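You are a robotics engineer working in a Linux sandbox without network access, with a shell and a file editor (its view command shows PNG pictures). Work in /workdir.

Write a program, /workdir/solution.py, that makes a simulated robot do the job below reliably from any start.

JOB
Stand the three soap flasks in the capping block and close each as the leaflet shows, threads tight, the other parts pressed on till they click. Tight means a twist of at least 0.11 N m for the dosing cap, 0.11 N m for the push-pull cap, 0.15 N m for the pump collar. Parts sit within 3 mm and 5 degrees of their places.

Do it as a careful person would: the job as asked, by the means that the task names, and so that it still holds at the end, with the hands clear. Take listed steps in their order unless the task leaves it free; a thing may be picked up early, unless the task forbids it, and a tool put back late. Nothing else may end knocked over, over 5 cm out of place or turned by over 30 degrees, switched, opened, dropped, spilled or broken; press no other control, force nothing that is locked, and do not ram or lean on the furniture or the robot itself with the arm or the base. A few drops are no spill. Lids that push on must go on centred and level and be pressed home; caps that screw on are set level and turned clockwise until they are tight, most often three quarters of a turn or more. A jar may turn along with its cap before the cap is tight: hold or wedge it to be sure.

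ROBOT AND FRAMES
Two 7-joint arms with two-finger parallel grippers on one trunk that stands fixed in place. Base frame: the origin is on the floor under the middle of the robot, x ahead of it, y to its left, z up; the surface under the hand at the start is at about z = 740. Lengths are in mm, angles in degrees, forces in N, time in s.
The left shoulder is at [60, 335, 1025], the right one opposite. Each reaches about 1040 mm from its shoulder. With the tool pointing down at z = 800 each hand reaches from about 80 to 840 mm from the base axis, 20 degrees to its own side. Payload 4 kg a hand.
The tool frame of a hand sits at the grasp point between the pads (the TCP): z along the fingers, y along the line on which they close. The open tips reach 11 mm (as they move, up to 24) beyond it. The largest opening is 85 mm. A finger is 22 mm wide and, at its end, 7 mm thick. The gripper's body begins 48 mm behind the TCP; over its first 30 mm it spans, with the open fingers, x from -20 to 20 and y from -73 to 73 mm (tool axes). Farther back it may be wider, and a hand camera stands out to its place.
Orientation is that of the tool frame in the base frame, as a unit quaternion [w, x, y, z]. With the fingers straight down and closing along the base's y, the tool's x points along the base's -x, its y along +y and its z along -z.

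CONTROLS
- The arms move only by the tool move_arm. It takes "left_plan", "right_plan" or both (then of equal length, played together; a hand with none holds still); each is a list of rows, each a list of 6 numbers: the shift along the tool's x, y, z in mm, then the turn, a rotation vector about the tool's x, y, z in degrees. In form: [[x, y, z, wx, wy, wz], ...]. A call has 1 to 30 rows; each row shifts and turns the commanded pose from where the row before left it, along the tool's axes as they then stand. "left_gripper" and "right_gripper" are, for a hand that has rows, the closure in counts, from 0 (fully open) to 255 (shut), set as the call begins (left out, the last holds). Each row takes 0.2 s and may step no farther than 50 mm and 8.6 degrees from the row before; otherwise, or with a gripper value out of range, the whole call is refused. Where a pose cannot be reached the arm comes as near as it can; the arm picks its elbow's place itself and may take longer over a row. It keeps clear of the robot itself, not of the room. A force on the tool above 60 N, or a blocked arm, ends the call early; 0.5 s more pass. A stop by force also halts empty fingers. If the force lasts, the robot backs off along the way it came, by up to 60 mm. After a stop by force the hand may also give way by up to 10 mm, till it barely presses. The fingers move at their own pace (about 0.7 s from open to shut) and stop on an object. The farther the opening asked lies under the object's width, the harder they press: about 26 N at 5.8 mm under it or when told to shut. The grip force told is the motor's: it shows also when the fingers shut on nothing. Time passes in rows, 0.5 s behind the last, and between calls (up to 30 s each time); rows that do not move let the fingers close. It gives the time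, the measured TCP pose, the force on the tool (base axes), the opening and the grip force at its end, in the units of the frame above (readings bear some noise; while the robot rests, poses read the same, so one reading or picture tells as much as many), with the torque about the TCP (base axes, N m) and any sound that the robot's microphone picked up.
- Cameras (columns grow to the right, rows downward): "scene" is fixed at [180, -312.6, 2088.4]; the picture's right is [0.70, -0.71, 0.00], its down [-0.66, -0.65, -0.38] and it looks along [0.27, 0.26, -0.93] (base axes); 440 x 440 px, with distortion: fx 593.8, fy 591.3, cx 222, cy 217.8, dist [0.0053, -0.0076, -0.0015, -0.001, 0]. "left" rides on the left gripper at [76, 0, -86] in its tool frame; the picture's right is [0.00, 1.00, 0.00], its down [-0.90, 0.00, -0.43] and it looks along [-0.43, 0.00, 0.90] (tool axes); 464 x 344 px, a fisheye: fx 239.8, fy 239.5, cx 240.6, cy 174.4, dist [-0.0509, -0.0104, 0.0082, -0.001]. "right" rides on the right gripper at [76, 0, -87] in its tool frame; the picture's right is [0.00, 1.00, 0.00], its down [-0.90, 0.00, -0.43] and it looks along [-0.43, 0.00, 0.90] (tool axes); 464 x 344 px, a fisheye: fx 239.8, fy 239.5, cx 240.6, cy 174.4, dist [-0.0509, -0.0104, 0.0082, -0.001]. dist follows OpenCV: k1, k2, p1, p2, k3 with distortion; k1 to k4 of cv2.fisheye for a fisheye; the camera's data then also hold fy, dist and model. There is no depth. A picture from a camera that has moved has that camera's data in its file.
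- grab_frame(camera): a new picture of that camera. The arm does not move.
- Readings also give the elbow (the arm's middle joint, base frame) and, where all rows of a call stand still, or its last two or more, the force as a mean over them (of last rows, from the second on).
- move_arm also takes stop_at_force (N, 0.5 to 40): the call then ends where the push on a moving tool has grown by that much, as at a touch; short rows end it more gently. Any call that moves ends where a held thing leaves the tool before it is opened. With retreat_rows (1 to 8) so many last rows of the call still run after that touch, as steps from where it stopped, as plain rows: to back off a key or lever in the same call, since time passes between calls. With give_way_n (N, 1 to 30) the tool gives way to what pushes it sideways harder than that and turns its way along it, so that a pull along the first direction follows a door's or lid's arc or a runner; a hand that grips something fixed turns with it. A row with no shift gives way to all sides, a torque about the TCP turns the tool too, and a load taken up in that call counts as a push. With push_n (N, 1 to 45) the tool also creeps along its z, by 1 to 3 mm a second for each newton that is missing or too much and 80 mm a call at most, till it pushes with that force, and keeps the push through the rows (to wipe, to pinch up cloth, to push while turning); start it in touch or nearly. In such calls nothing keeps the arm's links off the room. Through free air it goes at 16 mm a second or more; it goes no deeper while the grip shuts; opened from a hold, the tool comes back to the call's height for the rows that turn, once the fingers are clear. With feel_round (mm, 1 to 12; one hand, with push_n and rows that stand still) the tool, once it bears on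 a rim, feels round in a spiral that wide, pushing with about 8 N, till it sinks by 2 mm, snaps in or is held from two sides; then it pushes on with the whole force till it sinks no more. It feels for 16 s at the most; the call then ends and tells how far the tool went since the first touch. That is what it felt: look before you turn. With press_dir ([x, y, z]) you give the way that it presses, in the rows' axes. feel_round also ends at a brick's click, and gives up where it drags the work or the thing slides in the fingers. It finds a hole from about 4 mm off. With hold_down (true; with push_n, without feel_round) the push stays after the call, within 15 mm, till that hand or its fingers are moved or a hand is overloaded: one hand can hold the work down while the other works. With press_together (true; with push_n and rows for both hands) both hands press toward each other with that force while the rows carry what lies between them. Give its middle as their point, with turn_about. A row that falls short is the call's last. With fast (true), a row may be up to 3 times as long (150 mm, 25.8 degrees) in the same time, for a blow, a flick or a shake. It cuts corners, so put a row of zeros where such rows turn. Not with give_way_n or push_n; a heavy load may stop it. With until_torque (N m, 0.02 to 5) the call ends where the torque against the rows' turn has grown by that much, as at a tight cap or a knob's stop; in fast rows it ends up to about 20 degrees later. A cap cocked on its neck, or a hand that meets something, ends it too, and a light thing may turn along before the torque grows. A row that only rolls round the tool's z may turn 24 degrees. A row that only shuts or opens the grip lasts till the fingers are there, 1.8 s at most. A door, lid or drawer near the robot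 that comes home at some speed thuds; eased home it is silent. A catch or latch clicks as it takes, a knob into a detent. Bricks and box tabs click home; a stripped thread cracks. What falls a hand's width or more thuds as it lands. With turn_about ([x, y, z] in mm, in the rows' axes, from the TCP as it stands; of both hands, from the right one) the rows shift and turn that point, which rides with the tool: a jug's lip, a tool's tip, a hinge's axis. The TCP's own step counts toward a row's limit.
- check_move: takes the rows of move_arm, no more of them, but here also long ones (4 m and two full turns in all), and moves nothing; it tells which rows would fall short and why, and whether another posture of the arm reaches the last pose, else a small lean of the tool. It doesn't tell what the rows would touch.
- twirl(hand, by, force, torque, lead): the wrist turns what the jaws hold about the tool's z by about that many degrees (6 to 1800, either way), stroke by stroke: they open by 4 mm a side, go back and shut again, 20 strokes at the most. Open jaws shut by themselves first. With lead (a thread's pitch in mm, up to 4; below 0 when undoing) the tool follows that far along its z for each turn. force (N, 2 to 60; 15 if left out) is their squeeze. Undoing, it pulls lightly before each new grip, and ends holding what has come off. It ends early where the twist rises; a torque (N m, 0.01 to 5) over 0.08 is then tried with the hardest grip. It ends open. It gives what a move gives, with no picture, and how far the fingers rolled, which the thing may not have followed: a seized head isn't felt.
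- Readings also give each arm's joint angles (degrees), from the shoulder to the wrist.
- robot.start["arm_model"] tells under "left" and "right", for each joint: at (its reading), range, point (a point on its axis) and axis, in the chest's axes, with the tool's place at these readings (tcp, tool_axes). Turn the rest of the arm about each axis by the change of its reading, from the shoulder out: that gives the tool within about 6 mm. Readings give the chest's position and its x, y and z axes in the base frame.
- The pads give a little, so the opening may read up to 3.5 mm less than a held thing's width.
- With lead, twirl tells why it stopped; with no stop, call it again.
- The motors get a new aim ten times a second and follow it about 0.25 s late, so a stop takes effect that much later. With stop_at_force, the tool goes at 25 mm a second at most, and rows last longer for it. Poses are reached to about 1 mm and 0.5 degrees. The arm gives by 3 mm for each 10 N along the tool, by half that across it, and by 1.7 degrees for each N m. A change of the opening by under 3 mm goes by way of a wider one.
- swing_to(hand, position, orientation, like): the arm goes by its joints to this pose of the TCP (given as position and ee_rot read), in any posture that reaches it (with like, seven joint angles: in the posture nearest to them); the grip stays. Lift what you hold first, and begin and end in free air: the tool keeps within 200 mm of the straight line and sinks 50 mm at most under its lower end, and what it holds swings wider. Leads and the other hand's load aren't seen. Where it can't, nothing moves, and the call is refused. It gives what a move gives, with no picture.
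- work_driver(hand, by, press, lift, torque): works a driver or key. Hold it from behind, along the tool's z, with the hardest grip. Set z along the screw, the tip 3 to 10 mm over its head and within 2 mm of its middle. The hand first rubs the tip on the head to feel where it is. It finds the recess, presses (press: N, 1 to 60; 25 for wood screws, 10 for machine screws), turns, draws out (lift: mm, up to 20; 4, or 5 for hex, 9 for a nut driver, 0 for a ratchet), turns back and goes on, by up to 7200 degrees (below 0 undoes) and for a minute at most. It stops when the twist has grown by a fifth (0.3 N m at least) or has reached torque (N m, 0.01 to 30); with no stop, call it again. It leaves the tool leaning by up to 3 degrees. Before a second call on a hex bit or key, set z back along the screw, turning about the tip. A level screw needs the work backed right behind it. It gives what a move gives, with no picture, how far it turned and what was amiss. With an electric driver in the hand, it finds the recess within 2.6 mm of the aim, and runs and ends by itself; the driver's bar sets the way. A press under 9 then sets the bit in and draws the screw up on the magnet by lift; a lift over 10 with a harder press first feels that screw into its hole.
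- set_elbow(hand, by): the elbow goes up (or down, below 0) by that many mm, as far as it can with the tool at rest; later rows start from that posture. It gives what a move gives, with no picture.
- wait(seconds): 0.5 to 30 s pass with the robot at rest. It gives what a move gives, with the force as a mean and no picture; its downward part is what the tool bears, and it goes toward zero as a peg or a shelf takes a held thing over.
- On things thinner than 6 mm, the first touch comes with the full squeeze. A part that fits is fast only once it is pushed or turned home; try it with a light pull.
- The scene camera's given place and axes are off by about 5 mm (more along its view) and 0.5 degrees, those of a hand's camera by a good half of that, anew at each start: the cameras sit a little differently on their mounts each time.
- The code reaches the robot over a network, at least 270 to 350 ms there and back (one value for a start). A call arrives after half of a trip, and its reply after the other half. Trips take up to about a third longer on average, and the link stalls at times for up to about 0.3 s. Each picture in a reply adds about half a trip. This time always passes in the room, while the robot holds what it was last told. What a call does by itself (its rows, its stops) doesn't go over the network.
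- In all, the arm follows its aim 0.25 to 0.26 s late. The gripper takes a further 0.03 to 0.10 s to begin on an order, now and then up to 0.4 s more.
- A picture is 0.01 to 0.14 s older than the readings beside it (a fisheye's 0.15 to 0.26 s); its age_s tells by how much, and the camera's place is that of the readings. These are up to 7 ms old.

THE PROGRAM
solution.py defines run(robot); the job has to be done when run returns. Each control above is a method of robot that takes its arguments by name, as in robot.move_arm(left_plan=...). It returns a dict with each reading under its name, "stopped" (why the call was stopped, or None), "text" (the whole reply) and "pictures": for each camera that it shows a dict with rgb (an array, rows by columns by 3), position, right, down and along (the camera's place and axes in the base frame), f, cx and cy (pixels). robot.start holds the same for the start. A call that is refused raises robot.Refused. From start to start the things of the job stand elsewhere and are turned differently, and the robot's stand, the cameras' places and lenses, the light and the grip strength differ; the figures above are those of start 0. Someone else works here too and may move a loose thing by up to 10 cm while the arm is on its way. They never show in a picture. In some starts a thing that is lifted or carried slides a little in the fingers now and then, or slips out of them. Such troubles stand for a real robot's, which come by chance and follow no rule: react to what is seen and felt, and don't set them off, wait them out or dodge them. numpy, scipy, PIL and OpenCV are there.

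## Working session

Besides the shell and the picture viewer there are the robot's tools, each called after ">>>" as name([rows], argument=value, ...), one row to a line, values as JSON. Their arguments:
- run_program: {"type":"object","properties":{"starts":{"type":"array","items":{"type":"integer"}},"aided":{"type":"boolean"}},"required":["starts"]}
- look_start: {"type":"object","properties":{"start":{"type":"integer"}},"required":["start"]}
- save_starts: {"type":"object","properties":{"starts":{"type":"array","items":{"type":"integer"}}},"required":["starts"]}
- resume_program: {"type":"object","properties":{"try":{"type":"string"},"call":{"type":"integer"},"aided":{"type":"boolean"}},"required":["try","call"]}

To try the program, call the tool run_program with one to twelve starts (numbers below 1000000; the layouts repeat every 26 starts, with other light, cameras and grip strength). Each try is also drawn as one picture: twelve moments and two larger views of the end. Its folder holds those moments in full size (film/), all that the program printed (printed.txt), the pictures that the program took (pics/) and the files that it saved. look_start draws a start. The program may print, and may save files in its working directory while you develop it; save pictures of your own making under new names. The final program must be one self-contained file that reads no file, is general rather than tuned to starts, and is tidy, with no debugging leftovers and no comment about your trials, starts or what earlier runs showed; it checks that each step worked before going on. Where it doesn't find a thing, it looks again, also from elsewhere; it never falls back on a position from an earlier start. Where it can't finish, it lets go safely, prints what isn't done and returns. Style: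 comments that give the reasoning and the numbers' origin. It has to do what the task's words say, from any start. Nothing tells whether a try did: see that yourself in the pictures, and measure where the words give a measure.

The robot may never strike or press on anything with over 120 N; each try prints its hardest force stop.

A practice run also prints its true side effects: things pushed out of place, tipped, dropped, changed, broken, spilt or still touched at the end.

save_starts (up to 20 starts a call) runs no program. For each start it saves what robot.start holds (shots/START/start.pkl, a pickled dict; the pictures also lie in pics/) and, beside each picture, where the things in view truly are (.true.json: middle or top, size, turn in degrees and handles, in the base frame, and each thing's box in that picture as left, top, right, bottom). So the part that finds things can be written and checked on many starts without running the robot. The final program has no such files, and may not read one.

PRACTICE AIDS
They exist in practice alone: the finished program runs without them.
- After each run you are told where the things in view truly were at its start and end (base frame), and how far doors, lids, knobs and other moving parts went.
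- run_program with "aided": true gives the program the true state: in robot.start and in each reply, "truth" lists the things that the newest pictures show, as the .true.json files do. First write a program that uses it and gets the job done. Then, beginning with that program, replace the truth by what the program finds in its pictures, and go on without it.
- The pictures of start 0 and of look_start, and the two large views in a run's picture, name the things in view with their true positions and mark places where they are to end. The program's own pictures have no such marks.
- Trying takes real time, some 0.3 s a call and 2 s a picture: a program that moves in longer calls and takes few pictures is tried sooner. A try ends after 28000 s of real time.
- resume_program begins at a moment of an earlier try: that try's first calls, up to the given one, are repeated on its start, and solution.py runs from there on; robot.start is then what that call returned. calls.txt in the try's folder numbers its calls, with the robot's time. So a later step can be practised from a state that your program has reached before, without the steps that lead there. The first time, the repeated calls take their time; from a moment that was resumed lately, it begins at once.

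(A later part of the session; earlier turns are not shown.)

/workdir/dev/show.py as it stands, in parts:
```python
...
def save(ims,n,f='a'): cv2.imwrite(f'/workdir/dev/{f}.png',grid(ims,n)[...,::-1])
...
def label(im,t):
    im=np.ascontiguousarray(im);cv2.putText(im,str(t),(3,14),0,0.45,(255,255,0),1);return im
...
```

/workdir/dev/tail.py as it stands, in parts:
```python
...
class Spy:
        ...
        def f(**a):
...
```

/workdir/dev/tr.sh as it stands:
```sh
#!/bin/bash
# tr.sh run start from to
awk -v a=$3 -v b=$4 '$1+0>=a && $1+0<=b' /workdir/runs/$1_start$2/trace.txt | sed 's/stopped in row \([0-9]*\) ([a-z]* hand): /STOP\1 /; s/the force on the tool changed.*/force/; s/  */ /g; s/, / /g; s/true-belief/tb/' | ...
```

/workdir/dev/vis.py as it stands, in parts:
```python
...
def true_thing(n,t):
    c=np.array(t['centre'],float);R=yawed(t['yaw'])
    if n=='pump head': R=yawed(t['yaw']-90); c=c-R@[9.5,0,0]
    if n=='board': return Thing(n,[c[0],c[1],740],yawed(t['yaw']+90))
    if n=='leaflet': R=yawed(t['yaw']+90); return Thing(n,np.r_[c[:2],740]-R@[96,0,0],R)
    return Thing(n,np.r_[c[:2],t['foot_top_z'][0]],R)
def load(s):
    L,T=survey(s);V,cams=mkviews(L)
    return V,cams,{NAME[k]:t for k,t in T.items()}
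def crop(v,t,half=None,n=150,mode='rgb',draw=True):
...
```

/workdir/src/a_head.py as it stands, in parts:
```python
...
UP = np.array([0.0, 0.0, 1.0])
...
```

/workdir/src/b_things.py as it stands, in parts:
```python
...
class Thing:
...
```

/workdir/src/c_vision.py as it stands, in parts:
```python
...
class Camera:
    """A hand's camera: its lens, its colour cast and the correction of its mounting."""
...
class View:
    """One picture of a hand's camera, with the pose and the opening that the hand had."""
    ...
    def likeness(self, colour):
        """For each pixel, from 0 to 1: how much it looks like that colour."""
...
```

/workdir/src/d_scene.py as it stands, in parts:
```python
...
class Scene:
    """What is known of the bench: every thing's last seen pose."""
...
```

```bash
cd /workdir && for s in 0 2 4 5 6 7 8 11 12 15 16 19; do echo "== $s"; grep -E "set_on|MOUNT" runs/021_start$s/trace.txt | grep -E "MOUNT|mo .*set_on" | awk '{ if ($3=="==") printf "| %s: ", $5; else printf "%s ", ($0 ~ /snap/ ? "S" : "m")}'; echo; done; dev/tr.sh 021 16 0 1000 | grep -A22 "MOUNT pump head" | head -60
```

```text
== 0
| blue: m m m m m m m | green: m m m m m m m | pink: m m m m m m m | insert: S | dosing: m | push-pull: m | nozzle: S | dust: S | pump: m m | collar: m | pump: S 
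== 2
| blue: m | green: m | pink: m | insert: S | dosing: | dosing: m | push-pull: m | nozzle: S | dust: S | pump: m m | collar: m | pump: S 
== 4
| blue: m | green: m | pink: m | insert: S | dosing: m | push-pull: m | nozzle: S | dust: S | pump: m m | collar: m | pump: S 
== 5
| blue: m | green: m | pink: m | insert: S | dosing: m | push-pull: m | nozzle: S | dust: S | pump: m m | collar: m | pump: S 
== 6
| blue: m m m m m | green: m m m m m | pink: m m m m m m m | insert: S | dosing: m | push-pull: m | nozzle: S | dust: S | pump: m m | collar: m | pump: S 
== 7
| blue: m m m m m m m m m m m m m | green: m m m m m m m m m m m m m m m m m m | green: m m m m m | pink: m | insert: S | dosing: m | push-pull: m m m m m m m m m | nozzle: S | dust: S | pump: m m | collar: m | pump: S 
== 8
| blue: m | green: m | pink: m | insert: S | dosing: m | push-pull: m m m m m | nozzle: S | dust: S | pump: m m | collar: m | pump: | pump: 
== 11
| blue: m | green: m | pink: m | insert: S | dosing: m | push-pull: m | nozzle: S | dust: S | pump: m m | collar: m | pump: S 
== 12
| blue: m | green: m m m m m m m | pink: m | insert: S | dosing: m | push-pull: m m m | nozzle: S | dust: S | pump: m m | collar: m | pump: S 
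== 15
| blue: m | green: m | pink: m | insert: S | dosing: m | push-pull: m | nozzle: S | dust: S | pump: m m | collar: m | pump: S 
== 16
| blue: m m m m m m m | green: m | green: m | pink: m m m m m m m m m | insert: S | dosing: m | push-pull: m | nozzle: S | dust: S | pump: m m | collar: m | pump: m m m m m m m m m m m m m m m m m m | pump: m m m m m m m m m m m m m m m m m m | pump: m m m m m m m m m m m m m m m m m m | pump: m m m m m m m m m m m m m m m m m m | pump: m m m m m m m m m m m m m m m m m m | pump: m m m m m m m m m m m m m m m m m m 
== 19
| blue: m m m m m m m | green: m m m m m m m | pink: m | insert: S | dosing: m | push-pull: m | nozzle: S | dust: S | pump: m m | collar: m | pump: S 
314 t728 == MOUNT pump head
314 t728 PICK pump head right lean 0/0 cost 6 open 40 from [ 563. -144.1 749.5] tilt 0 to [610.3 13.8 887. ] held [ 0. 0. 37.6]
315 t730 . mo r set_opening<pick 1 [609.5 14.2 920.9] e [-0.6 -0.4 -0. ] F [0.2 -0.4 -0.3] Tz 0.04 w 39.3 0.1 
316 t733 . sw r travel<pick 0 [609.5 14.6 980.2] e [0. 0.4 0.2] F [0.8 -0.4 0.3] Tz -0.01 w 39.3 0.0 
317 t738 . sw r travel<pick 0 [563.1 -144.3 980.4] e [ 0.1 -0.2 0.4] F [-0.1 1.0 -1.0] Tz 0.01 w 39.3 0.1 
318 t740 . sw r travel<pick 0 [563.0 -144.2 821.4] e [-0. -0.1 -0.1] F [0.6 -0.2 0.3] Tz 0.02 w 39.3 0.1 
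319 t740 LOOK pick pump head tb [0.2 0.8 0.5] tool [-0.4 -0.7 -0.5] tilt 0 yaw -131.0 foot 750.0
319 t740 TRACK pump head match 0.44 ('err' array([-1.7 0.6 -0.5]))
320 t742 . sw r pick<fetch 0 [561.6 -142.3 806.6] e [0.1 0.4 0.1] F [-0.6 -0.7 0.0] Tz 0.0 w 39.3 0.1 
321 t744 . mo r pick<fetch 5 [561.3 -142.7 786.6] e [-0.2 -0. -0.5] F [-0.2 -0.3 0.7] Tz -0.01 w 39.3 0.1 
322 t745 . mo r set_opening<grip 1 [561.7 -142.6 787.1] e [ 0.2 0.1 -0. ] F [0.3 0.3 0.2] Tz 0.0 w 26.2 22.2 
323 t746 . mo r rise<pick 2 [561.9 -143.0 821.5] e [ 0.4 -0.3 -0. ] F [-0.1 -0.5 -0.3] Tz 0.0 w 26.2 22.2 
324 t748 . sw r travel<set_on 0 [562.2 -142.7 940.8] e [0.3 0.3 0.8] F [0.5 -0.4 -0.1] Tz 0.03 w 26.2 21.6 
325 t751 . sw r travel<set_on 0 [610.6 14.4 961.4] e [0.4 0.6 0.3] F [-0.3 0.0 0.6] Tz 0.02 w 26.2 21.7 
326 t751 LOOK check_load pump head tb [ 1.8 -0.5 -0.3] tool [1.8 0.5 0.3] tilt 0 yaw -90.0 foot 924.0
327 t753 . sw r set_on<mount 0 [610.4 13.9 940.0] e [ 0.2 0.1 -0.1] F [-0.5 0.2 -0.1] Tz 0.01 w 26.2 21.4 
328 t757 . mo r set_on<mount 27 [612.0 14.2 928.0] e [ 1.8 0.4 19.9] F [1.2 -0.9 0.6] Tz -0.04 w 26.2 21.5 STOP18 force
329 t759 . mo r set_on<mount 1 [610.7 14.0 938.8] e [-1.3 -0.2 -1.3] F [1.2 -0.1 -1.5] Tz -0.06 w 26.2 21.6 
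330 t760 . sw r set_on<mount 0 [611.8 14.0 939.8] e [ 0. 0.2 -0.3] F [0.0 0.1 -2.0] Tz 0.01 w 26.2 21.8 
331 t765 . mo r set_on<mount 27 [612.6 14.2 928.0] e [ 0.8 0.4 19.9] F [0.5 -0.3 0.3] Tz -0.02 w 26.2 21.5 STOP21 force
332 t766 . mo r set_on<mount 1 [611.3 13.8 939.1] e [-1.3 -0.4 -1. ] F [-0.2 0.0 -1.6] Tz 0.01 w 26.2 21.3 
333 t767 . sw r set_on<mount 0 [610.6 15.7 940.3] e [0.4 0.3 0.2] F [-0.2 -0.3 -3.0] Tz -0.01 w 26.2 22.1 
334 t772 . mo r set_on<mount 27 [611.3 15.0 928.6] e [ 1.1 -0.4 20.5] F [-0.1 0.3 -0.8] Tz 0.02 w 26.2 21.3 STOP21 force
--
358 t827 == MOUNT pump head
358 t827 PICK pump head right lean 0/0 cost 4 open 40 from [480. 20. 740.] tilt 0 to [610.3 13.8 887. ] held [ 0. 0. 37.6]
359 t829 . mo r set_opening<pick 1 [480.4 20.1 812.4] e [ 0.2 0.2 -0.4] F [-0.7 -0.5 1.1] Tz 0.0 w 40.0 0.0 
360 t830 . sw r travel<pick 0 [480.5 20.1 812.5] e [0.5 0.1 0.5] F [-0.4 1.1 0.4] Tz -0.02 w 40.0 0.1 
361 t830 LOOK pick pump head tb [-3.5 -0.3 0. ] tool [-3.5 0.3 0. ] tilt 0 yaw -92.0 foot 740.0
361 t830 TRACK pump head match 0.57 ('err' array([-0.4 0.5 0. ]))
362 t832 . sw r pick<fetch 0 [476.3 20.0 797.3] e [ 0.2 -0.2 0.3] F [0.2 -0.4 -0.5] Tz -0.01 w 40.0 0.0 
363 t833 . mo r pick<fetch 5 [476.5 20.5 777.5] e [ 0.4 0.3 -0.1] F [0.4 -0.3 1.2] Tz 0.0 w 40.0 0.1 
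364 t835 . mo r set_opening<grip 1 [476.6 20.6 777.9] e [0.5 0.4 0.3] F [0.4 -0.5 0.0] Tz 0.02 w 26.0 22.5 
365 t836 . mo r rise<pick 2 [476.7 20.1 812.0] e [ 0.6 -0.1 0. ] F [0.1 -0.3 -0.3] Tz -0.01 w 26.0 21.5 
366 t838 . sw r travel<set_on 0 [476.9 20.1 940.6] e [0.2 0. 0.6] F [-0.3 -0.3 -0.2] Tz -0.02 w 26.0 22.2 
367 t841 . sw r travel<set_on 0 [611.2 14.2 961.6] e [0.4 0.4 0.1] F [0.7 0.0 -0.4] Tz -0.01 w 26.0 21.9 
368 t841 LOOK check_load pump head tb [ 0.6 0.5 -0.1] tool [ 0.6 -0.5 0.1] tilt 1 yaw -91.0 foot 924.0
369 t843 . sw r set_on<mount 0 [610.9 13.7 940.7] e [ 0.1 -0.1 0.2] F [0.3 -0.5 -0.9] Tz 0.01 w 26.0 21.8 
370 t849 . mo r set_on<mount 27 [610.9 13.6 908.5] e [ 0.1 -0.2 -0. ] F [-1.1 -1.4 0.4] Tz 0.01 w 26.0 21.2 
371 t850 . mo r set_on<mount 2 [610.6 13.7 940.4] e [-0.2 -0.1 -0.1] F [0.1 -0.9 -0.6] Tz -0.02 w 26.0 21.9 
372 t852 . sw r set_on<mount 0 [612.3 14.1 940.6] e [-0.1 0.3 0.1] F [-0.1 -0.6 -0.6] Tz -0.01 w 26.0 21.8 
373 t858 . mo r set_on<mount 27 [612.5 13.6 907.7] e [ 0.1 -0.2 -0.8] F [0.9 0.1 -0.4] Tz 0.01 w 26.0 21.8 
374 t859 . mo r set_on<mount 2 [612.4 14.0 940.7] e [0. 0.2 0.2] F [0.8 0.8 0.4] Tz 0.03 w 26.0 21.9 
375 t860 . sw r set_on<mount 0 [611.0 15.1 940.4] e [ 0.2 -0.3 -0.1] F [0.2 0.4 0.4] Tz 0.03 w 26.0 22.0 
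376 t867 . mo r set_on<mount 27 [611.5 15.0 907.4] e [ 0.7 -0.4 -1.1] F [0.9 -0.2 -0.5] Tz 0.0 w 26.0 21.9 
377 t868 . mo r set_on<mount 2 [610.7 14.5 940.1] e [-0.1 -0.9 -0.4] F [-0.1 -0.3 -0.5] Tz -0.01 w 26.0 22.1 
378 t869 . sw r set_on<mount 0 [609.0 14.0 940.4] e [-0.2 0.2 -0.1] F [-0.4 -0.2 -0.4] Tz 0.02 w 26.0 21.5 
--
400 t932 == MOUNT pump head
400 t932 PICK pump head right lean 0/0 cost 4 open 40 from [480. 20. 740.] tilt 0 to [610.3 13.8 887. ] held [ 0. 0. 37.6]
401 t933 . mo r set_opening<pick 1 [480.3 19.7 812.8] e [-0.5 -0.2 0.3] F [-0.1 -0.3 0.0] Tz -0.03 w 39.3 0.0 
402 t934 . sw r travel<pick 0 [480.2 19.8 811.8] e [ 0.2 -0.2 -0.2] F [0.5 0.5 -0.1] Tz -0.01 w 39.3 0.1 
403 t934 LOOK pick pump head tb [0.5 0. 0. ] tool [ 0.5 0. -0. ] tilt 0 yaw -90.0 foot 740.0
403 t934 TRACK pump head match 0.56 ('err' array([-0.3 -0.1 0. ]))
404 t936 . sw r pick<fetch 0 [480.1 19.5 796.7] e [-0.1 -0.4 -0.3] F [-0.3 -0.3 -0.5] Tz 0.01 w 39.3 0.1 
405 t938 . mo r pick<fetch 5 [480.2 19.5 777.8] e [-0. -0.4 0.2] F [-0.9 0.2 -0.2] Tz 0.01 w 39.3 0.1 
406 t939 . mo r set_opening<grip 1 [480.1 19.3 777.8] e [-0.1 -0.6 0.2] F [0.3 0.0 0.6] Tz -0.02 w 26.0 22.4 
407 t941 . mo r rise<pick 2 [480.7 19.9 811.9] e [ 0.5 0. -0.1] F [-0.1 1.3 -0.7] Tz 0.02 w 26.0 21.9 
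408 t943 . sw r travel<set_on 0 [480.9 19.6 940.5] e [ 0.2 -0.3 0.5] F [1.2 0.5 0.5] Tz 0.0 w 26.0 21.7 
409 t945 . sw r travel<set_on 0 [610.7 14.4 962.2] e [0.4 0.6 0.4] F [0.1 0.5 -0.1] Tz 0.01 w 26.0 21.9 
```

```bash
cd /workdir && dev/tr.sh 021 16 334 358 150; for s in 0 2 4 5 6 7 11 12 15 19; do grep -A40 "MOUNT pump head" runs/021_start$s/trace.txt | grep -E "check_load|snap|let_go" | sed 's/stopped in row.*//' | cut -c1-150 | head -3; done
```

```text
334 t772 . mo r set_on<mount 27 [611.3 15.0 928.6] e [ 1.1 -0.4 20.5] F [-0.1 0.3 -0.8] Tz 0.02 w 26.2 21.3 STOP21 force
335 t773 . mo r set_on<mount 1 [610.1 15.3 939.1] e [-1.2 0.3 -1. ] F [-0.1 0.3 -2.3] Tz -0.01 w 26.2 22.2 
336 t774 . sw r set_on<mount 0 [608.8 13.9 940.2] e [0.2 0.1 0.1] F [0.6 -0.9 -0.2] Tz 0.02 w 26.2 21.8 
337 t780 . mo r set_on<mount 27 [610.6 13.9 928.3] e [ 2. 0.1 20.2] F [0.2 0.2 0.8] Tz -0.02 w 26.2 21.7 STOP23 force
338 t781 . mo r set_on<mount 1 [608.3 13.9 939.7] e [-2.3 0. -0.4] F [0.3 1.1 -1.6] Tz -0.02 w 26.2 21.8 
339 t782 . sw r set_on<mount 0 [610.6 12.6 940.2] e [0.4 0.4 0.1] F [0.2 -0.1 -1.8] Tz -0.01 w 26.2 21.5 
340 t788 . mo r set_on<mount 27 [612.8 13.6 927.7] e [ 2.6 1.4 19.6] F [0.9 1.2 1.5] Tz 0.01 w 26.2 21.8 STOP23 force
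341 t788 . mo r set_on<mount 1 [612.8 13.0 940.0] e [ 0. -0.6 -0.1] F [0.8 0.0 -2.3] Tz 0.0 w 26.2 21.7 
342 t790 . sw r set_on<mount 0 [612.5 15.6 940.1] e [ 0.2 -0.4 0. ] F [0.0 -0.2 -1.5] Tz 0.03 w 26.2 21.7 
343 t795 . mo r set_on<mount 27 [613.7 15.8 928.3] e [ 1.4 -0.2 20.2] F [0.3 -1.2 0.3] Tz 0.01 w 26.2 21.8 STOP21 force
344 t796 . mo r set_on<mount 1 [612.6 15.8 939.7] e [-1.1 0. -0.4] F [1.1 1.4 -2.0] Tz 0.0 w 26.2 21.5 
345 t797 . sw r set_on<mount 0 [608.4 15.9 940.5] e [ 0.3 -0.1 0.4] F [0.4 0.8 -1.9] Tz 0.03 w 26.2 21.5 
346 t801 . mo r set_on<mount 27 [609.6 16.7 936.1] e [ 1.5 0.7 28. ] F [-0.1 0.3 0.2] Tz 0.0 w 26.2 21.7 STOP15 force
347 t802 . mo r set_on<mount 1 [607.8 16.7 940.1] e [-1.8 0. 0. ] F [-0.3 -0.8 -0.5] Tz -0.01 w 26.2 21.9 
348 t803 . sw r set_on<mount 0 [608.7 12.0 940.8] e [0.6 0.3 0.7] F [-1.2 0.1 -0.4] Tz 0.03 w 26.2 21.5 
349 t807 . mo r set_on<mount 27 [610.0 12.0 935.7] e [ 1.9 0.3 27.6] F [0.2 0.8 1.9] Tz -0.01 w 26.2 21.7 STOP16 force
350 t808 . mo r set_on<mount 1 [608.4 11.6 939.6] e [-1.6 -0.4 -0.5] F [0.2 0.2 0.6] Tz 0.03 w 26.2 21.9 
351 t809 . sw r set_on<mount 0 [612.6 11.8 939.5] e [ 0.3 0.1 -0.6] F [-0.1 0.7 0.0] Tz -0.02 w 26.2 21.4 
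352 t815 . mo r set_on<mount 27 [614.1 13.9 927.8] e [ 1.8 2.2 19.7] F [1.2 -0.4 0.4] Tz 0.0 w 26.2 21.4 STOP23 force
353 t816 . mo r set_on<mount 1 [614.3 13.6 939.1] e [ 0.2 -0.3 -1. ] F [0.7 0.7 -1.7] Tz 0.01 w 26.2 21.8 
353 t816 PRINT pump head: the pump head would not go on; trying again
354 t818 . sw r travel<set_down 0 [479.6 20.4 980.6] e [-0.3 0.4 0.6] F [0.5 -0.1 -0.5] Tz -0.01 w 26.2 22.2 thud 
355 t821 . sw r travel<set_down 0 [480.2 19.6 801.8] e [ 0.3 -0.4 -0.3] F [-0.7 -0.3 0.1] Tz -0.01 w 26.2 21.9 
356 t825 . mo r set_down<put_down 19 [480.2 19.9 777.8] e [ 0.3 -0.1 12.7] F [-0.4 -0.3 -0.3] Tz -0.01 w 26.2 21.2 STOP15 force
357 t826 . mo r set_opening<release 1 [480.2 19.9 777.7] e [ 0. 0. -0.1] F [-0.4 0.7 0.0] Tz -0.01 w 40.0 0.0 
358 t827 . mo r rise<let_go 2 [480.5 20.2 812.9] e [0.3 0.3 0.1] F [0.5 -0.8 -0.5] Tz 0.0 w 40.0 0.1 
358 t827 == MOUNT pump head
358 t827 PICK pump head right lean 0/0 cost 4 open 40 from [480. 20. 740.] tilt 0 to [610.3 13.8 887. ] held [ 0. 0. 37.6]
298 t659 LOOK check_load pump head true-belief [0.5 0.2 0.7] tool [ 0.7 -0.2 -0.6] tilt 1 yaw -90.0 foot 924.0
300 t667  . mo r set_on<mount 27 [609.9, 15.8, 925.0] e [ 1.8  0.4 15.7] F [-0.7, -0.8, 0.9] Tz 0.0 w 26.1 25.8 snap 
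302 t669  . mo r rise<let_go 2 [609.5, 14.9, 959.5] e [-0.4 -0.9 -1.2] F [-0.4, 0.1, 0.6] Tz 0.01 w 39.6 0.1   
275 t675 LOOK check_load pump head true-belief [ 0.1 -0.1 -0.7] tool [-0.1 -0.1  0.7] tilt 0 yaw -90.0 foot 923.0
277 t682  . mo r set_on<mount 27 [610.5, -85.2, 924.2] e [ 0.2 -0.3 16.2] F [0.3, 0.1, 0.3] Tz 0.02 w 26.0 23.6 snap 
279 t685  . mo r rise<let_go 2 [609.9, -86.2, 958.5] e [-0.6 -1.  -0.8] F [0.4, 0.2, -0.3] Tz -0.01 w 39.9 0.1   
331 t761 LOOK check_load pump head true-belief [ 0.1 -0.5 -1. ] tool [-0.1  0.4  1. ] tilt 0 yaw -91.0 foot 923.0
333 t768  . mo r set_on<mount 27 [709.6, -83.9, 927.2] e [ 0.6  0.2 16.9] F [-0.5, 0.9, 1.4] Tz 0.0 w 26.1 28.9 snap 
335 t771  . mo r rise<let_go 2 [709.1, -84.9, 963.3] e [-0.5 -1.   0.8] F [0.0, -0.4, -1.4] Tz 0.01 w 39.8 0.1   
276 t683 LOOK check_load pump head true-belief [-0.5  0.1  0.5] tool [ 0.5 -0.1 -0.5] tilt 0 yaw -90.0 foot 924.0
278 t690  . mo r set_on<mount 27 [660.5, -34.9, 924.0] e [ 0.4  0.1 15.4] F [0.8, -0.1, 0.5] Tz 0.02 w 25.9 33.5 snap 
280 t693  . mo r rise<let_go 2 [660.2, -35.2, 957.3] e [-0.3 -0.3 -1.2] F [0.5, 0.0, -0.7] Tz -0.04 w 39.2 0.1   
309 t719 LOOK check_load pump head true-belief [-1.1 -0.2  0.5] tool [-1.   0.2 -0.7] tilt 0 yaw -92.0 foot 924.0
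311 t727  . mo r set_on<mount 27 [658.7, 15.4, 924.9] e [ 1.4 -0.1 15.8] F [-0.2, 0.8, 1.0] Tz 0.02 w 26.3 42.9 snap 
313 t729  . mo r rise<let_go 2 [657.6, 15.4, 960.8] e [-1.1  0.   0.2] F [0.0, -0.5, 0.4] Tz -0.02 w 39.1 0.0   
354 t772 LOOK check_load pump head true-belief [-0.6 -0.4 -0.3] tool [-0.6  0.4  0.3] tilt 0 yaw -91.0 foot 923.0
356 t779  . mo r set_on<mount 27 [660.9, -84.8, 924.7] e [ 0.3  0.1 16.3] F [-1.1, -0.1, 1.4] Tz 0.02 w 26.1 22.9 snap 
358 t782  . mo r rise<let_go 2 [661.0, -85.1, 959.2] e [ 0.1 -0.3 -0.1] F [-0.4, 0.4, 0.4] Tz -0.02 w 39.5 0.1   
268 t604 LOOK check_load pump head true-belief [-0.9  0.5 -0.8] tool [-0.9 -0.5  0.8] tilt 0 yaw -89.0 foot 923.0
270 t611  . mo r set_on<mount 27 [610.6, -85.2, 924.5] e [ 0.6  0.1 15.9] F [0.4, -0.2, 0.6] Tz -0.01 w 26.2 26.7 snap 
272 t614  . mo r rise<let_go 2 [611.1, -85.2, 959.2] e [0.5 0.  0.2] F [0.5, -0.4, -0.7] Tz 0.02 w 39.8 0.0   
318 t727 LOOK check_load pump head true-belief [-0.4 -0.1 -0.5] tool [-0.5  0.1  0.4] tilt 0 yaw -90.0 foot 923.0
320 t734  . mo r set_on<mount 27 [660.4, -33.8, 926.6] e [ 1.6  0.  16.6] F [-0.7, 0.2, 0.9] Tz 0.0 w 26.2 25.2 snap 
322 t736  . mo r rise<let_go 2 [659.8, -33.3, 961.8] e [-0.6  0.5  0.4] F [-0.8, 0.5, -0.9] Tz 0.01 w 39.7 0.1   
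289 t678 LOOK check_load pump head true-belief [0.2 0.1 0.2] tool [ 0.2 -0.1 -0.2] tilt 1 yaw -94.0 foot 924.0
291 t685  . mo r set_on<mount 27 [610.7, 15.2, 924.3] e [ 0.4  0.2 15.6] F [-0.2, -0.2, 0.0] Tz -0.01 w 26.0 37.9 snap 
293 t688  . mo r rise<let_go 2 [610.4, 15.5, 958.5] e [-0.3  0.3 -0.2] F [-1.1, 0.5, -0.7] Tz 0.0 w 40.5 0.2   
320 t747 LOOK check_load pump head true-belief [ 0.1 -0.3 -0.5] tool [0.  0.3 0.5] tilt 0 yaw -90.0 foot 923.0
322 t755  . mo r set_on<mount 27 [658.6, -34.4, 926.9] e [ 1.   0.4 16.4] F [-0.3, -0.3, 0.8] Tz -0.02 w 25.8 24.4 snap 
324 t757  . mo r rise<let_go 2 [658.3, -35.7, 960.6] e [-0.3 -1.3 -0.7] F [-0.1, -0.8, -0.3] Tz -0.02 w 39.6 0.1   
```

```bash
cd /workdir && dev/tr.sh 021 7 14 75 150
```

```text
15 t38 . sw r overview<survey 0 [619.8 -129.7 1069.6] e [-0.2 0.3 -0.4] F [0.3 -0.6 0.3] Tz -0.03 w 84.9 0.1 
17 t44 . sw r overview<survey 0 [629.7 -130.0 1059.8] e [-0.3 0. -0.2] F [-0.4 -0.6 0.5] Tz -0.04 w 84.9 0.1 
19 t49 . sw r overview<survey 0 [570.1 -290.0 1050.4] e [0.1 0. 0.4] F [1.0 -0.8 1.1] Tz 0.06 w 84.9 0.0 
21 t51 . sw r overview<survey 0 [399.5 -350.2 1070.0] e [-0.5 -0.2 0. ] F [-0.5 0.0 -0.4] Tz 0.0 w 84.9 0.0 
21 t51 BLOCK [661.9 -0.7 740. ] -0.20490648401463019
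21 t51 == MOUNT blue flask
21 t51 PICK blue flask left lean 0/0 cost 4 open 48 from [671. 290.9 740. ] tilt 0 to [662.2 83.5 748. ] held [ 0. 0. 82.1]
22 t83 . mo l set_opening<pick 1 [400.0 479.8 1070.4] e [ 0. -0.2 0.4] F [-0.4 0.5 0.7] Tz -0.02 w 48.4 0.1 
23 t86 . sw l travel<pick 0 [671.2 290.5 908.0] e [ 0.2 -0.4 -0. ] F [-0.5 0.5 0.2] Tz -0.01 w 48.4 0.1 
24 t86 LOOK pick blue flask tb [-1. 0.1 -0. ] tool [ 0.4 -1. -0. ] tilt 0 yaw -74.0 foot 740.0
24 t86 TRACK blue flask match 0.65 ('err' array([0.7 0.8 0. ]))
25 t88 . sw l pick<fetch 0 [670.6 291.6 892.5] e [-0.1 -0.2 -0.5] F [-0.4 0.1 0.2] Tz 0.02 w 48.4 0.0 
26 t92 . mo l pick<fetch 18 [671.3 291.3 823.1] e [ 0.6 -0.5 1. ] F [-0.7 -0.4 0.2] Tz 0.04 w 48.4 0.0 
27 t93 . mo l set_opening<grip 1 [671.1 291.2 823.5] e [ 0.4 -0.6 1.4] F [-0.3 -0.7 0.8] Tz 0.0 w 34.0 22.9 
28 t95 . mo l rise<pick 5 [671.1 291.8 908.3] e [0.4 0. 0.3] F [0.0 -0.2 -2.0] Tz -0.01 w 34.0 22.7 
29 t98 . sw l travel<set_on 0 [662.7 83.6 883.9] e [ 0.5 0.8 -0.2] F [0.0 0.7 -2.4] Tz 0.0 w 34.0 22.4 
30 t98 LOOK check_load blue flask tb [-0.6 -0.1 0.2] tool [-0.1 -0.6 -0.2] tilt 0 yaw -91.0 foot 801.0
31 t100 . sw l set_on<mount 0 [661.8 82.6 862.2] e [-0.4 -0.2 -0.9] F [-0.1 -0.2 -1.0] Tz 0.0 w 34.0 23.0 
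32 t102 . mo l set_on<mount 21 [661.8 83.4 854.5] e [-0.4 0.6 31.4] F [-0.9 1.0 -1.7] Tz 0.0 w 34.0 22.6 STOP7 force
33 t104 . mo l set_on<mount 1 [662.1 82.7 863.2] e [ 0.3 -0.7 0.1] F [0.0 -0.3 -2.9] Tz -0.01 w 34.0 22.9 
34 t105 . sw l set_on<mount 0 [664.1 82.7 863.5] e [ 0.3 -0.1 0.4] F [0.0 0.2 -1.0] Tz -0.02 w 34.0 22.4 
35 t106 . mo l set_on<mount 21 [663.6 82.2 858.1] e [-0.2 -0.6 35. ] F [-0.9 0.3 0.3] Tz -0.01 w 34.0 22.5 STOP5 force
36 t108 . mo l set_on<mount 1 [663.8 83.0 863.1] e [0.2 0.8 0. ] F [-1.1 0.0 -1.1] Tz 0.0 w 34.0 22.8 
37 t109 . sw l set_on<mount 0 [662.1 84.5 863.4] e [-0.1 0.1 0.3] F [0.1 0.3 -1.8] Tz -0.04 w 34.0 23.1 
38 t112 . mo l set_on<mount 21 [661.0 84.7 847.4] e [-1.2 0.3 24.3] F [-0.9 0.4 -2.4] Tz 0.04 w 34.0 22.2 STOP10 force
39 t113 . mo l set_on<mount 1 [662.2 84.9 864.5] e [1.2 0.2 1.4] F [0.8 0.4 -1.7] Tz -0.03 w 34.0 22.9 
40 t114 . sw l set_on<mount 0 [660.7 83.0 863.2] e [0.1 0.2 0.1] F [-0.2 0.5 -1.6] Tz 0.0 w 34.0 23.1 
41 t116 . mo l set_on<mount 21 [660.8 83.8 853.2] e [ 0.2 1. 30.1] F [0.1 0.6 -1.6] Tz 0.01 w 34.0 23.1 STOP8 force
42 t117 . mo l set_on<mount 1 [660.5 82.8 863.3] e [-0.3 -1. 0.2] F [0.1 0.0 -2.4] Tz 0.0 w 34.0 22.6 
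43 t118 . sw l set_on<mount 0 [662.1 81.3 862.9] e [-0.1 0.1 -0.2] F [0.7 -0.8 -1.1] Tz -0.05 w 34.0 22.6 
44 t120 . mo l set_on<mount 21 [662.2 82.0 856.5] e [ 0. 0.8 33.4] F [-0.2 0.5 -1.8] Tz 0.0 w 34.0 23.3 STOP6 force
45 t122 . mo l set_on<mount 1 [662.1 82.0 863.8] e [-0.1 0. 0.7] F [-0.3 0.4 -2.1] Tz -0.01 w 34.0 22.8 
46 t123 . sw l set_on<mount 0 [664.5 84.8 862.6] e [ 0.2 -0.2 -0.5] F [0.1 0.0 -2.2] Tz -0.02 w 34.0 22.8 
47 t124 . mo l set_on<mount 21 [664.3 84.7 859.4] e [-0. -0.3 36.3] F [-0.2 -1.0 0.3] Tz 0.0 w 34.0 22.8 STOP5 force
48 t126 . mo l set_on<mount 1 [664.0 84.7 862.9] e [-0.3 0. -0.2] F [-0.8 0.0 -1.4] Tz -0.02 w 34.0 22.5 
49 t127 . sw l set_on<mount 0 [659.9 85.3 862.4] e [-0.2 0.3 -0.7] F [-0.3 0.3 -2.1] Tz -0.02 w 34.0 23.0 
50 t132 . mo l set_on<mount 21 [660.7 85.1 831.6] e [0.6 0.1 8.5] F [0.1 0.8 0.6] Tz 0.03 w 34.0 23.2 STOP20 force
51 t133 . mo l set_opening<release 1 [660.7 85.1 831.7] e [0. 0. 0.1] F [0.9 0.4 -0.9] Tz 0.0 w 48.6 0.1 
52 t135 . mo l rise<let_go 5 [659.8 84.9 916.7] e [-0.9 -0.2 0.1] F [-0.2 -0.7 -1.3] Tz -0.01 w 48.6 0.0 
53 t135 LOOK mount blue flask tb [-0.8 -0.4 0. ] tool [-0.4 -0.8 -0. ] tilt 0 yaw -91.0 foot 748.0
53 t135 == MOUNT green flask
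53 t135 PICK green flask left lean 0/0 cost 7 open 48 from [518.2 161.4 740. ] tilt 0 to [661.9 -0.7 748. ] held [ 0. 0. 82.1]
54 t138 . mo l set_opening<pick 1 [659.7 84.6 916.4] e [-1. -0.5 -0.2] F [0.2 0.4 0.7] Tz 0.0 w 48.6 0.1 
55 t144 . sw l travel<pick 0 [517.9 161.5 908.4] e [-0.3 0.1 0.4] F [0.8 0.1 0.6] Tz 0.0 w 48.6 0.1 
56 t144 LOOK pick green flask tb [-0.2 0.6 -0. ] tool [-0.2 -0.6 0. ] tilt 0 yaw 177.0 foot 740.0
56 t144 TRACK green flask match 0.32 ('err' array([ 2.1 -0.3 0. ]))
57 t146 . sw l pick<fetch 0 [519.9 161.5 892.5] e [-0.2 -0.2 -0.5] F [0.4 0.0 -0.6] Tz 0.01 w 48.6 0.1 
58 t150 . mo l pick<fetch 18 [519.3 161.6 822.3] e [-0.8 -0.1 0.2] F [0.0 0.6 -0.1] Tz 0.0 w 48.6 0.0 
59 t151 . mo l set_opening<grip 1 [519.5 161.7 822.8] e [-0.6 0. 0.7] F [0.1 0.0 1.1] Tz 0.02 w 34.2 22.4 
60 t153 . mo l rise<pick 5 [519.6 161.9 908.6] e [-0.5 0.2 0.6] F [-0.9 0.6 -1.4] Tz 0.03 w 34.2 23.3 
61 t155 . sw l travel<set_on 0 [519.0 161.9 980.5] e [-0.6 0. 0.5] F [-0.5 0.4 -1.8] Tz 0.02 w 34.2 22.8 
62 t160 . sw l travel<set_on 0 [640.1 11.9 979.1] e [ 0.1 -0.1 -0.9] F [-0.3 -0.9 -1.0] Tz 0.0 w 34.2 22.5 
63 t161 . sw l travel<set_on 0 [662.2 -0.1 882.5] e [ 0.3 -0.1 -0.8] F [0.2 -0.4 -2.4] Tz -0.01 w 34.2 22.5 
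64 t161 LOOK check_load green flask tb [ 0. 1.9 -11.2] tool [-1.9 -0.1 11.2] tilt 0 yaw 90.0 foot 789.0
65 t163 . sw l set_on<mount 0 [661.1 0.1 862.3] e [-0.8 0.1 -0. ] F [-0.5 -0.5 -1.4] Tz -0.01 w 34.2 22.8 
66 t166 . mo l set_on<mount 21 [661.0 -0.1 844.7] e [-0.9 -0.1 22.4] F [-1.0 -0.4 0.2] Tz -0.02 w 34.2 22.6 STOP12 force
67 t168 . mo l set_on<mount 1 [661.0 -0.0 862.6] e [0. 0.1 0.3] F [-0.4 -0.1 -0.6] Tz -0.03 w 34.2 22.3 
68 t169 . sw l set_on<mount 0 [661.9 -0.2 862.6] e [-1.6 -0.2 0.3] F [-2.7 0.3 -0.4] Tz -0.02 w 34.2 23.1 
69 t170 . mo l set_on<mount 21 [661.7 -0.4 862.1] e [-1.8 -0.4 39.8] F [-2.8 0.9 0.2] Tz 0.03 w 34.2 22.6 STOP3 force
70 t171 . mo l set_on<mount 1 [662.0 -0.1 862.1] e [ 0.3 0.3 -0.2] F [-2.9 -1.1 0.2] Tz 0.0 w 34.2 22.8 
71 t172 . sw l set_on<mount 0 [661.2 0.7 862.1] e [-0.7 -0.9 -0.2] F [0.0 -3.1 -1.9] Tz 0.01 w 34.2 22.5 
72 t176 . mo l set_on<mount 21 [661.2 1.2 845.3] e [-0.7 -0.4 23. ] F [-0.6 -1.1 -0.7] Tz 0.01 w 34.2 22.8 STOP12 force
73 t177 . mo l set_on<mount 1 [661.3 1.8 861.9] e [ 0.1 0.6 -0.4] F [-0.6 -0.2 -2.6] Tz -0.02 w 34.2 22.6 
74 t178 . sw l set_on<mount 0 [660.3 0.1 861.7] e [ 0. 0.1 -0.6] F [0.2 -0.2 -1.9] Tz 0.01 w 34.2 22.6 
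75 t181 . mo l set_on<mount 21 [660.2 0.3 845.3] e [-0.1 0.3 23. ] F [-0.5 0.6 0.6] Tz 0.0 w 34.2 23.2 STOP12 force
```

```bash
cd /workdir && cat dev/vis.py dev/ev1.py dev/show.py dev/data.py; du -sh runs; df -h . | tail -1
```

```text
import sys;sys.path.insert(0,'/workdir/dev')
from data import *
import show,time,os
exec(''.join(open(f'/workdir/src/{f}.py').read() for f in ('a_head','b_things','c_vision','d_scene')))
np.set_printoptions(precision=2,suppress=True,linewidth=170)
NAME={'blue':'blue flask','green':'green flask','pink':'pink flask','pump':'pump','insert':'insert','dosing':'dosing cap','cap':'push-pull cap','nozzle':'nozzle','cover':'dust cover','collar':'collar','head':'pump head','board':'board','leaflet':'leaflet'}
def qR(q): return Rotation.from_quat([q[1],q[2],q[3],q[0]]).as_matrix()
def mkviews(L,cams=None,bal=True):
    cams=cams or {};V=[]
    for n,c,p,r,T in L:
        if c=='scene': continue
        if c not in cams: cams[c]=Camera(p)
        v=View(cams[c],p,np.array(r[c+'_position']),qR(r[c+'_ee_rot']),r[c+'_gripper_width']);v.name=n;v.hand=c;v.truth={NAME[SHORT[t['name']]]:t for t in T or []};V.append(v)
    if bal:
        for c in cams: balance(cams[c],[v for v in V if v.hand==c])
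    return V,cams
def true_thing(n,t):
    c=np.array(t['centre'],float);R=yawed(t['yaw'])
    if n=='pump head': R=yawed(t['yaw']-90); c=c-R@[9.5,0,0]
    if n=='board': return Thing(n,[c[0],c[1],740],yawed(t['yaw']+90))
    if n=='leaflet': R=yawed(t['yaw']+90); return Thing(n,np.r_[c[:2],740]-R@[96,0,0],R)
    return Thing(n,np.r_[c[:2],t['foot_top_z'][0]],R)
def load(s):
    L,T=survey(s);V,cams=mkviews(L)
    return V,cams,{NAME[k]:t for k,t in T.items()}
def crop(v,t,half=None,n=150,mode='rgb',draw=True):
    o=Outline(v,t,0);half=half or 0.75*max(t.shape.height,2*t.shape.radius)
    g=np.linspace(-half,half,n);X,Y=np.meshgrid(g,g)
    P=o.eye+np.dstack([X,Y,np.full_like(X,o.range)])@o.axes.T
    uv=v.pixels(P).astype('f4')
    src=v.rgb/v.camera.cast if mode=='rgb' else np.dstack([v.likeness(t.shape.colour)*255]*3)
    src=src*np.where(v.clear,1,0.6)[...,None]+np.where(v.clear,0,1)[...,None]*np.array([0,0,50])
    im=np.clip(cv2.remap(src.astype('f4'),uv[...,0],uv[...,1],cv2.INTER_CUBIC),0,255).astype('u1')
    if draw:
        o.xy=np.c_[X.ravel(),Y.ravel()];d=o.distance(t).reshape(n,n)
        im[(np.abs(d)<half/n)&((np.add(*np.indices((n,n)))//3)%2==0)]=(255,0,255)
    return im
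import os;os.environ['OMP_NUM_THREADS']=os.environ['OPENBLAS_NUM_THREADS']='1'
from vis import *
cv2.setNumThreads(1)
def one(s):
    t0=time.time();V,cams,T=load(s);S=Scene();dbg=[];f=S.settle
    def g(*a):
        r=f(*a);u,l=S.debug;dbg.append((s,r.name,T[r.name]['tilt'],u.match,l.match,l.tilt));return r
    S.settle=g;S.survey(V);del S.settle;S.dbg=dbg;S.mounts={c:cams[c].mount for c in cams}
    out=[]
    for n,t in S.things.items():
        if n not in T: continue
        g=true_thing(n,T[n]);e=(t.middle-(np.array(T[n]['centre']) if T[n]['tilt']>5 else g.middle));ye=float(wrap(heading(t.R[:,0])-heading(g.R[:,0])))
        if 'flask' in n: ye=(ye+90)%180-90
        if n in PARTS and n!='pump head': ye=0
        out.append((s,n,e,ye,t.match,T[n]['tilt'],t.tilt))
    b=S['block']
    return out,(s,b.p[:2],heading(b.R[:,0]),b.match,list(S.pockets.values()),time.time()-t0),S
if __name__=='__main__':
    from multiprocessing import Pool
    ss=[int(a) for a in sys.argv[1:]] or range(26)
    R=Pool(2).map(one,ss)
    pickle.dump({r[1][0]:({n:(t.p,t.R) for n,t in r[2].things.items()},r[2].pockets) for r in R},open('scenes.pkl','wb'))
    print(' '.join(f"{b[0]}:{b[1][0]:.1f},{b[1][1]:.1f},{b[2]:.1f},m{b[3]:.2f}{'' if b[4][0]>50 and b[4][2]<-50 else '!!'}" for _,b,_ in R),'time',np.mean([r[1][-1] for r in R]))
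    A=[o for r in R for o in r[0]]
    for n in dict.fromkeys(a[1] for a in A):
        B=[a for a in A if a[1]==n];lim=12 if n=='leaflet' else 2.5
        bad=[a for a in B if np.abs(a[2]).max()>lim or abs(a[3])>6 or min(abs(a[5]-a[6]),abs(180-a[5]-a[6]) if n in CUPS else 99)>8];G=[a for a in B if not any(a is b for b in bad)]
        if G: print(f"{n:14}",'mean',np.mean([a[2] for a in G],0),'sd',np.std([a[2] for a in G],0),'yaw %.1f %.1f'%(np.mean([a[3] for a in G]),np.std([a[3] for a in G])),'match %.2f %.2f'%(min(a[4] for a in G),np.mean([a[4] for a in G])))
        for a in bad[:4]: print('    BAD',n,a[0],a[2].round(),round(a[3]),'m%.2f'%a[4],'tilt',a[5],round(a[6]))
    D=[d for r in R for d in r[2].dbg]
    for d in D:
        if d[2]>3 or (d[4]-d[3]>.02 and d[5]>8): print('   tilt?',d[0],d[1],d[2],'%.2f %.2f %.0f'%d[3:])
    M=pickle.load(open('mounts.pkl','rb'));X=np.array([0,0,170.])
    for c in('left','right'):
        d=np.array([r[2].mounts[c]-M[r[1][0]][c] for r in R]);e=d[:,:3]+np.cross(np.radians(d[:,3:]),X)
        print(c,'cal err mean',e.mean(0),'sd',e.std(0),'max',np.abs(e).max(0))
import sys,pickle,cv2,numpy as np,fnmatch
sys.path.insert(0,'/workdir/dev')
from cam import *
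def grid(ims,n):
    h=max(i.shape[0] for i in ims);w=max(i.shape[1] for i in ims)
    ims=[np.pad(i,((0,h-i.shape[0]),(0,w-i.shape[1]),(0,0))) for i in ims]
    while len(ims)%n: ims.append(ims[0]*0)
    return np.vstack([np.hstack(ims[i:i+n]) for i in range(0,len(ims),n)])
def save(ims,n,f='a'): cv2.imwrite(f'/workdir/dev/{f}.png',grid(ims,n)[...,::-1])
def virtual(p,c,half,s):
    "pinhole view toward c, upright, s mm per px at c"
    c=np.array(c,float);d=c-p['position'];d/=np.linalg.norm(d)
    r=np.cross(d,[0,0,1.]);r/=np.linalg.norm(r);dn=np.cross(d,r)
    g=np.arange(-half,half+1e-6,s);U,V=np.meshgrid(g,g)
    uv=project(p,c+U[...,None]*r+V[...,None]*dn).astype('f4')
    return cv2.remap(p['rgb'],uv[...,0],uv[...,1],cv2.INTER_CUBIC)
def label(im,t):
    im=np.ascontiguousarray(im);cv2.putText(im,str(t),(3,14),0,0.45,(255,255,0),1);return im
def plane(p,o,eu,ev,u0,u1,v0,v1,s,step=10):
    U,V=np.meshgrid(np.arange(u0,u1,s),np.arange(v1,v0,-s))
    uv=project(p,np.array(o,float)+U[...,None]*np.array(eu,float)+V[...,None]*np.array(ev,float)).astype('f4')
    im=cv2.remap(p['rgb'],uv[...,0],uv[...,1],cv2.INTER_CUBIC)
    im=(255*(im/255.)**0.7).astype('u1')
    ov=im.copy()
    for u in range(int(np.ceil(u0/step))*step,int(u1),step):
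        cv2.line(ov,(int(round((u-u0)/s)),0),(int(round((u-u0)/s)),9999),(255,0,0) if u else (0,0,255),1); cv2.putText(im,str(u),(int((u-u0)/s)+1,im.shape[0]-3),0,0.3,(0,0,255),1)
    for v in range(int(np.ceil(v0/step))*step,int(v1),step):
        cv2.line(ov,(0,int(round((v1-v)/s))),(9999,int(round((v1-v)/s))),(255,0,0) if v else (0,0,255),1); cv2.putText(im,str(v),(1,int((v1-v)/s)-1),0,0.3,(0,0,255),1)
    return cv2.addWeighted(im,0.7,ov,0.3,0)
import pickle,glob,re,numpy as np,sys
sys.path.insert(0,'/workdir/dev')
from cam import *
SHORT={'laundry soap flask':'blue','dish soap flask':'green','hand soap flask':'pink','pump body':'pump','pouring insert':'insert','dosing cap':'dosing','push-pull cap':'cap','push-pull nozzle':'nozzle','dust cover':'cover','pump collar':'collar','pump head':'head','closure board':'board','closure leaflet':'leaflet'}
def survey(s):
    f=[f for f in glob.glob(f'/workdir/runs/0*_start{s}/log.pkl') if 18<=int(re.search(r'runs/(\d+)',f).group(1))<=20][0]
    L=pickle.load(open(f,'rb'));T={}
    for l in L:
        for t in l[4] or []: T[SHORT[t['name']]]=t
    return L,T
740M	runs
/dev/vda        252G  2.2G   80G   3% /
```

```bash
cd /workdir && cat > dev/looks.py <<'EOF'
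import os;os.environ['OMP_NUM_THREADS']=os.environ['OPENBLAS_NUM_THREADS']='1'
from vis import *
import glob
cv2.setNumThreads(1)
def looks(run,s,tags=None):
    L=pickle.load(open(f'/workdir/runs/{run}_start{s}/looks.pkl','rb'));cams={}
    last={l['arm']:l for l in L}
    for l in L:
        if tags and l['tag'] not in tags: continue
        pic=dict(l['pic']);pic['rgb']=cv2.imdecode(pic['rgb'],1)
        if l['arm'] not in cams:
            c=cams[l['arm']]=Camera(pic);c.mount=last[l['arm']]['mount'];c.cast=last[l['arm']]['cast']
        l['view']=View(cams[l['arm']],pic,l['p'],l['R'],l['opening']);l['s']=s
        S=Scene();S.mounted=l['mounted'];S.pockets=l['pockets']
        for k,(p,R,m) in l['scene'].items(): S.things[k]=Thing(k,p,R);S[k].match=m
        l['S']=S
        yield l
def starts(run): return sorted(int(f.split('start')[1].split('/')[0]) for f in glob.glob(f'/workdir/runs/{run}_start*/looks.pkl'))
EOF
cat > dev/v1.py <<'EOF'
from looks import *
names=sys.argv[2].split(',');tag=sys.argv[1];ims=[]
for name in names:
  a=[];b=[]
  for s in starts('021')[:int(sys.argv[3]) if len(sys.argv)>3 else 10]:
    for l in looks('021',s,[tag]):
        if l['step']==name and name in l['truth']:
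            t=true_thing(name,l['truth'][name]);v=l['view']
            if name=='pump': t=Thing('pump',t.p);half=28;c=Thing('collar',t.p+UP*88);
            else: half=None;c=t
            im=crop(v,c,half,n=130,draw=False);a.append(show.label(im,s));v.likeness(t.shape.colour);c.shape=type(c.shape)(t.shape.colour,c.shape.pieces);b.append(crop(v,c,half,n=130,mode='l',draw=name!='pump'));break
  ims+=[np.vstack([np.hstack(a),np.hstack(b)])]
show.save(ims,1)
EOF
cd dev && python v1.py pick "collar,pump,pump head,dosing cap"
```

```text
(no output)
```

View /workdir/dev/a.png

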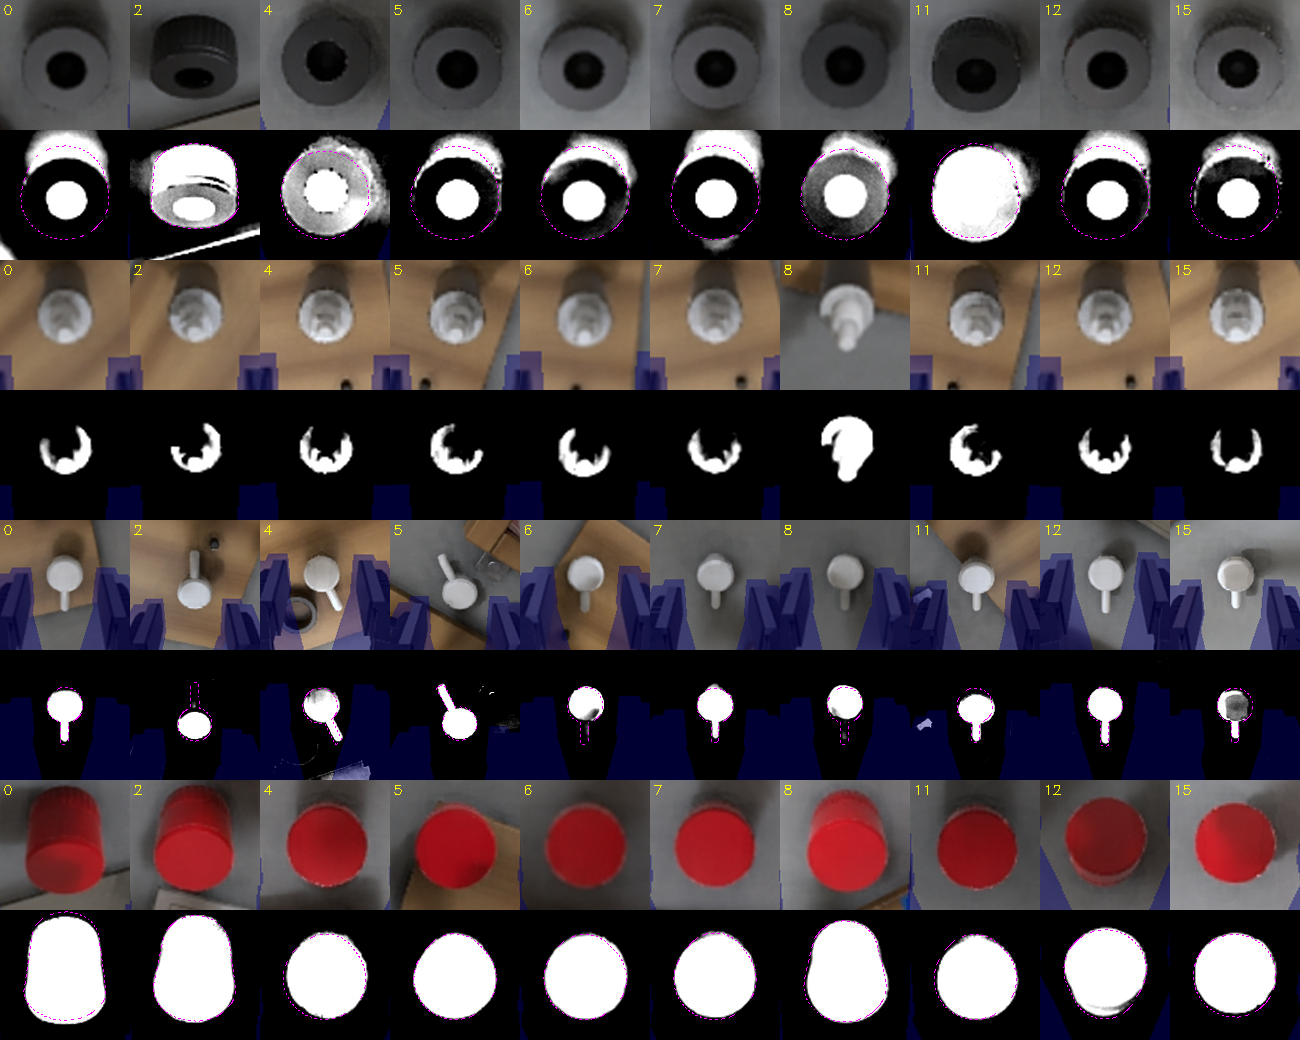

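```bash
cd /workdir && cat > dev/v2.py <<'EOF'
from looks import *
tag=sys.argv[1];ims=[]
for s in map(int,sys.argv[2].split(',')):
    seen=set()
    for l in looks('021',s,[tag]):
        name=l['step']
        if name in seen or name in('blue flask','pink flask'): continue
        seen.add(name);v=l['view']
        im=np.clip(v.rgb/v.camera.cast,0,255).astype('u1')[60:330,150:330]
        ims.append(show.label(cv2.resize(im,None,fx=.85,fy=.85,interpolation=cv2.INTER_AREA),f'{s} {name}'))
show.save(ims,9)
EOF
cd dev && python v2.py check_load 0,2,7,11 && cp a.png b.png && python v2.py mount 0,2,7,11
```

```text
(no output)
```

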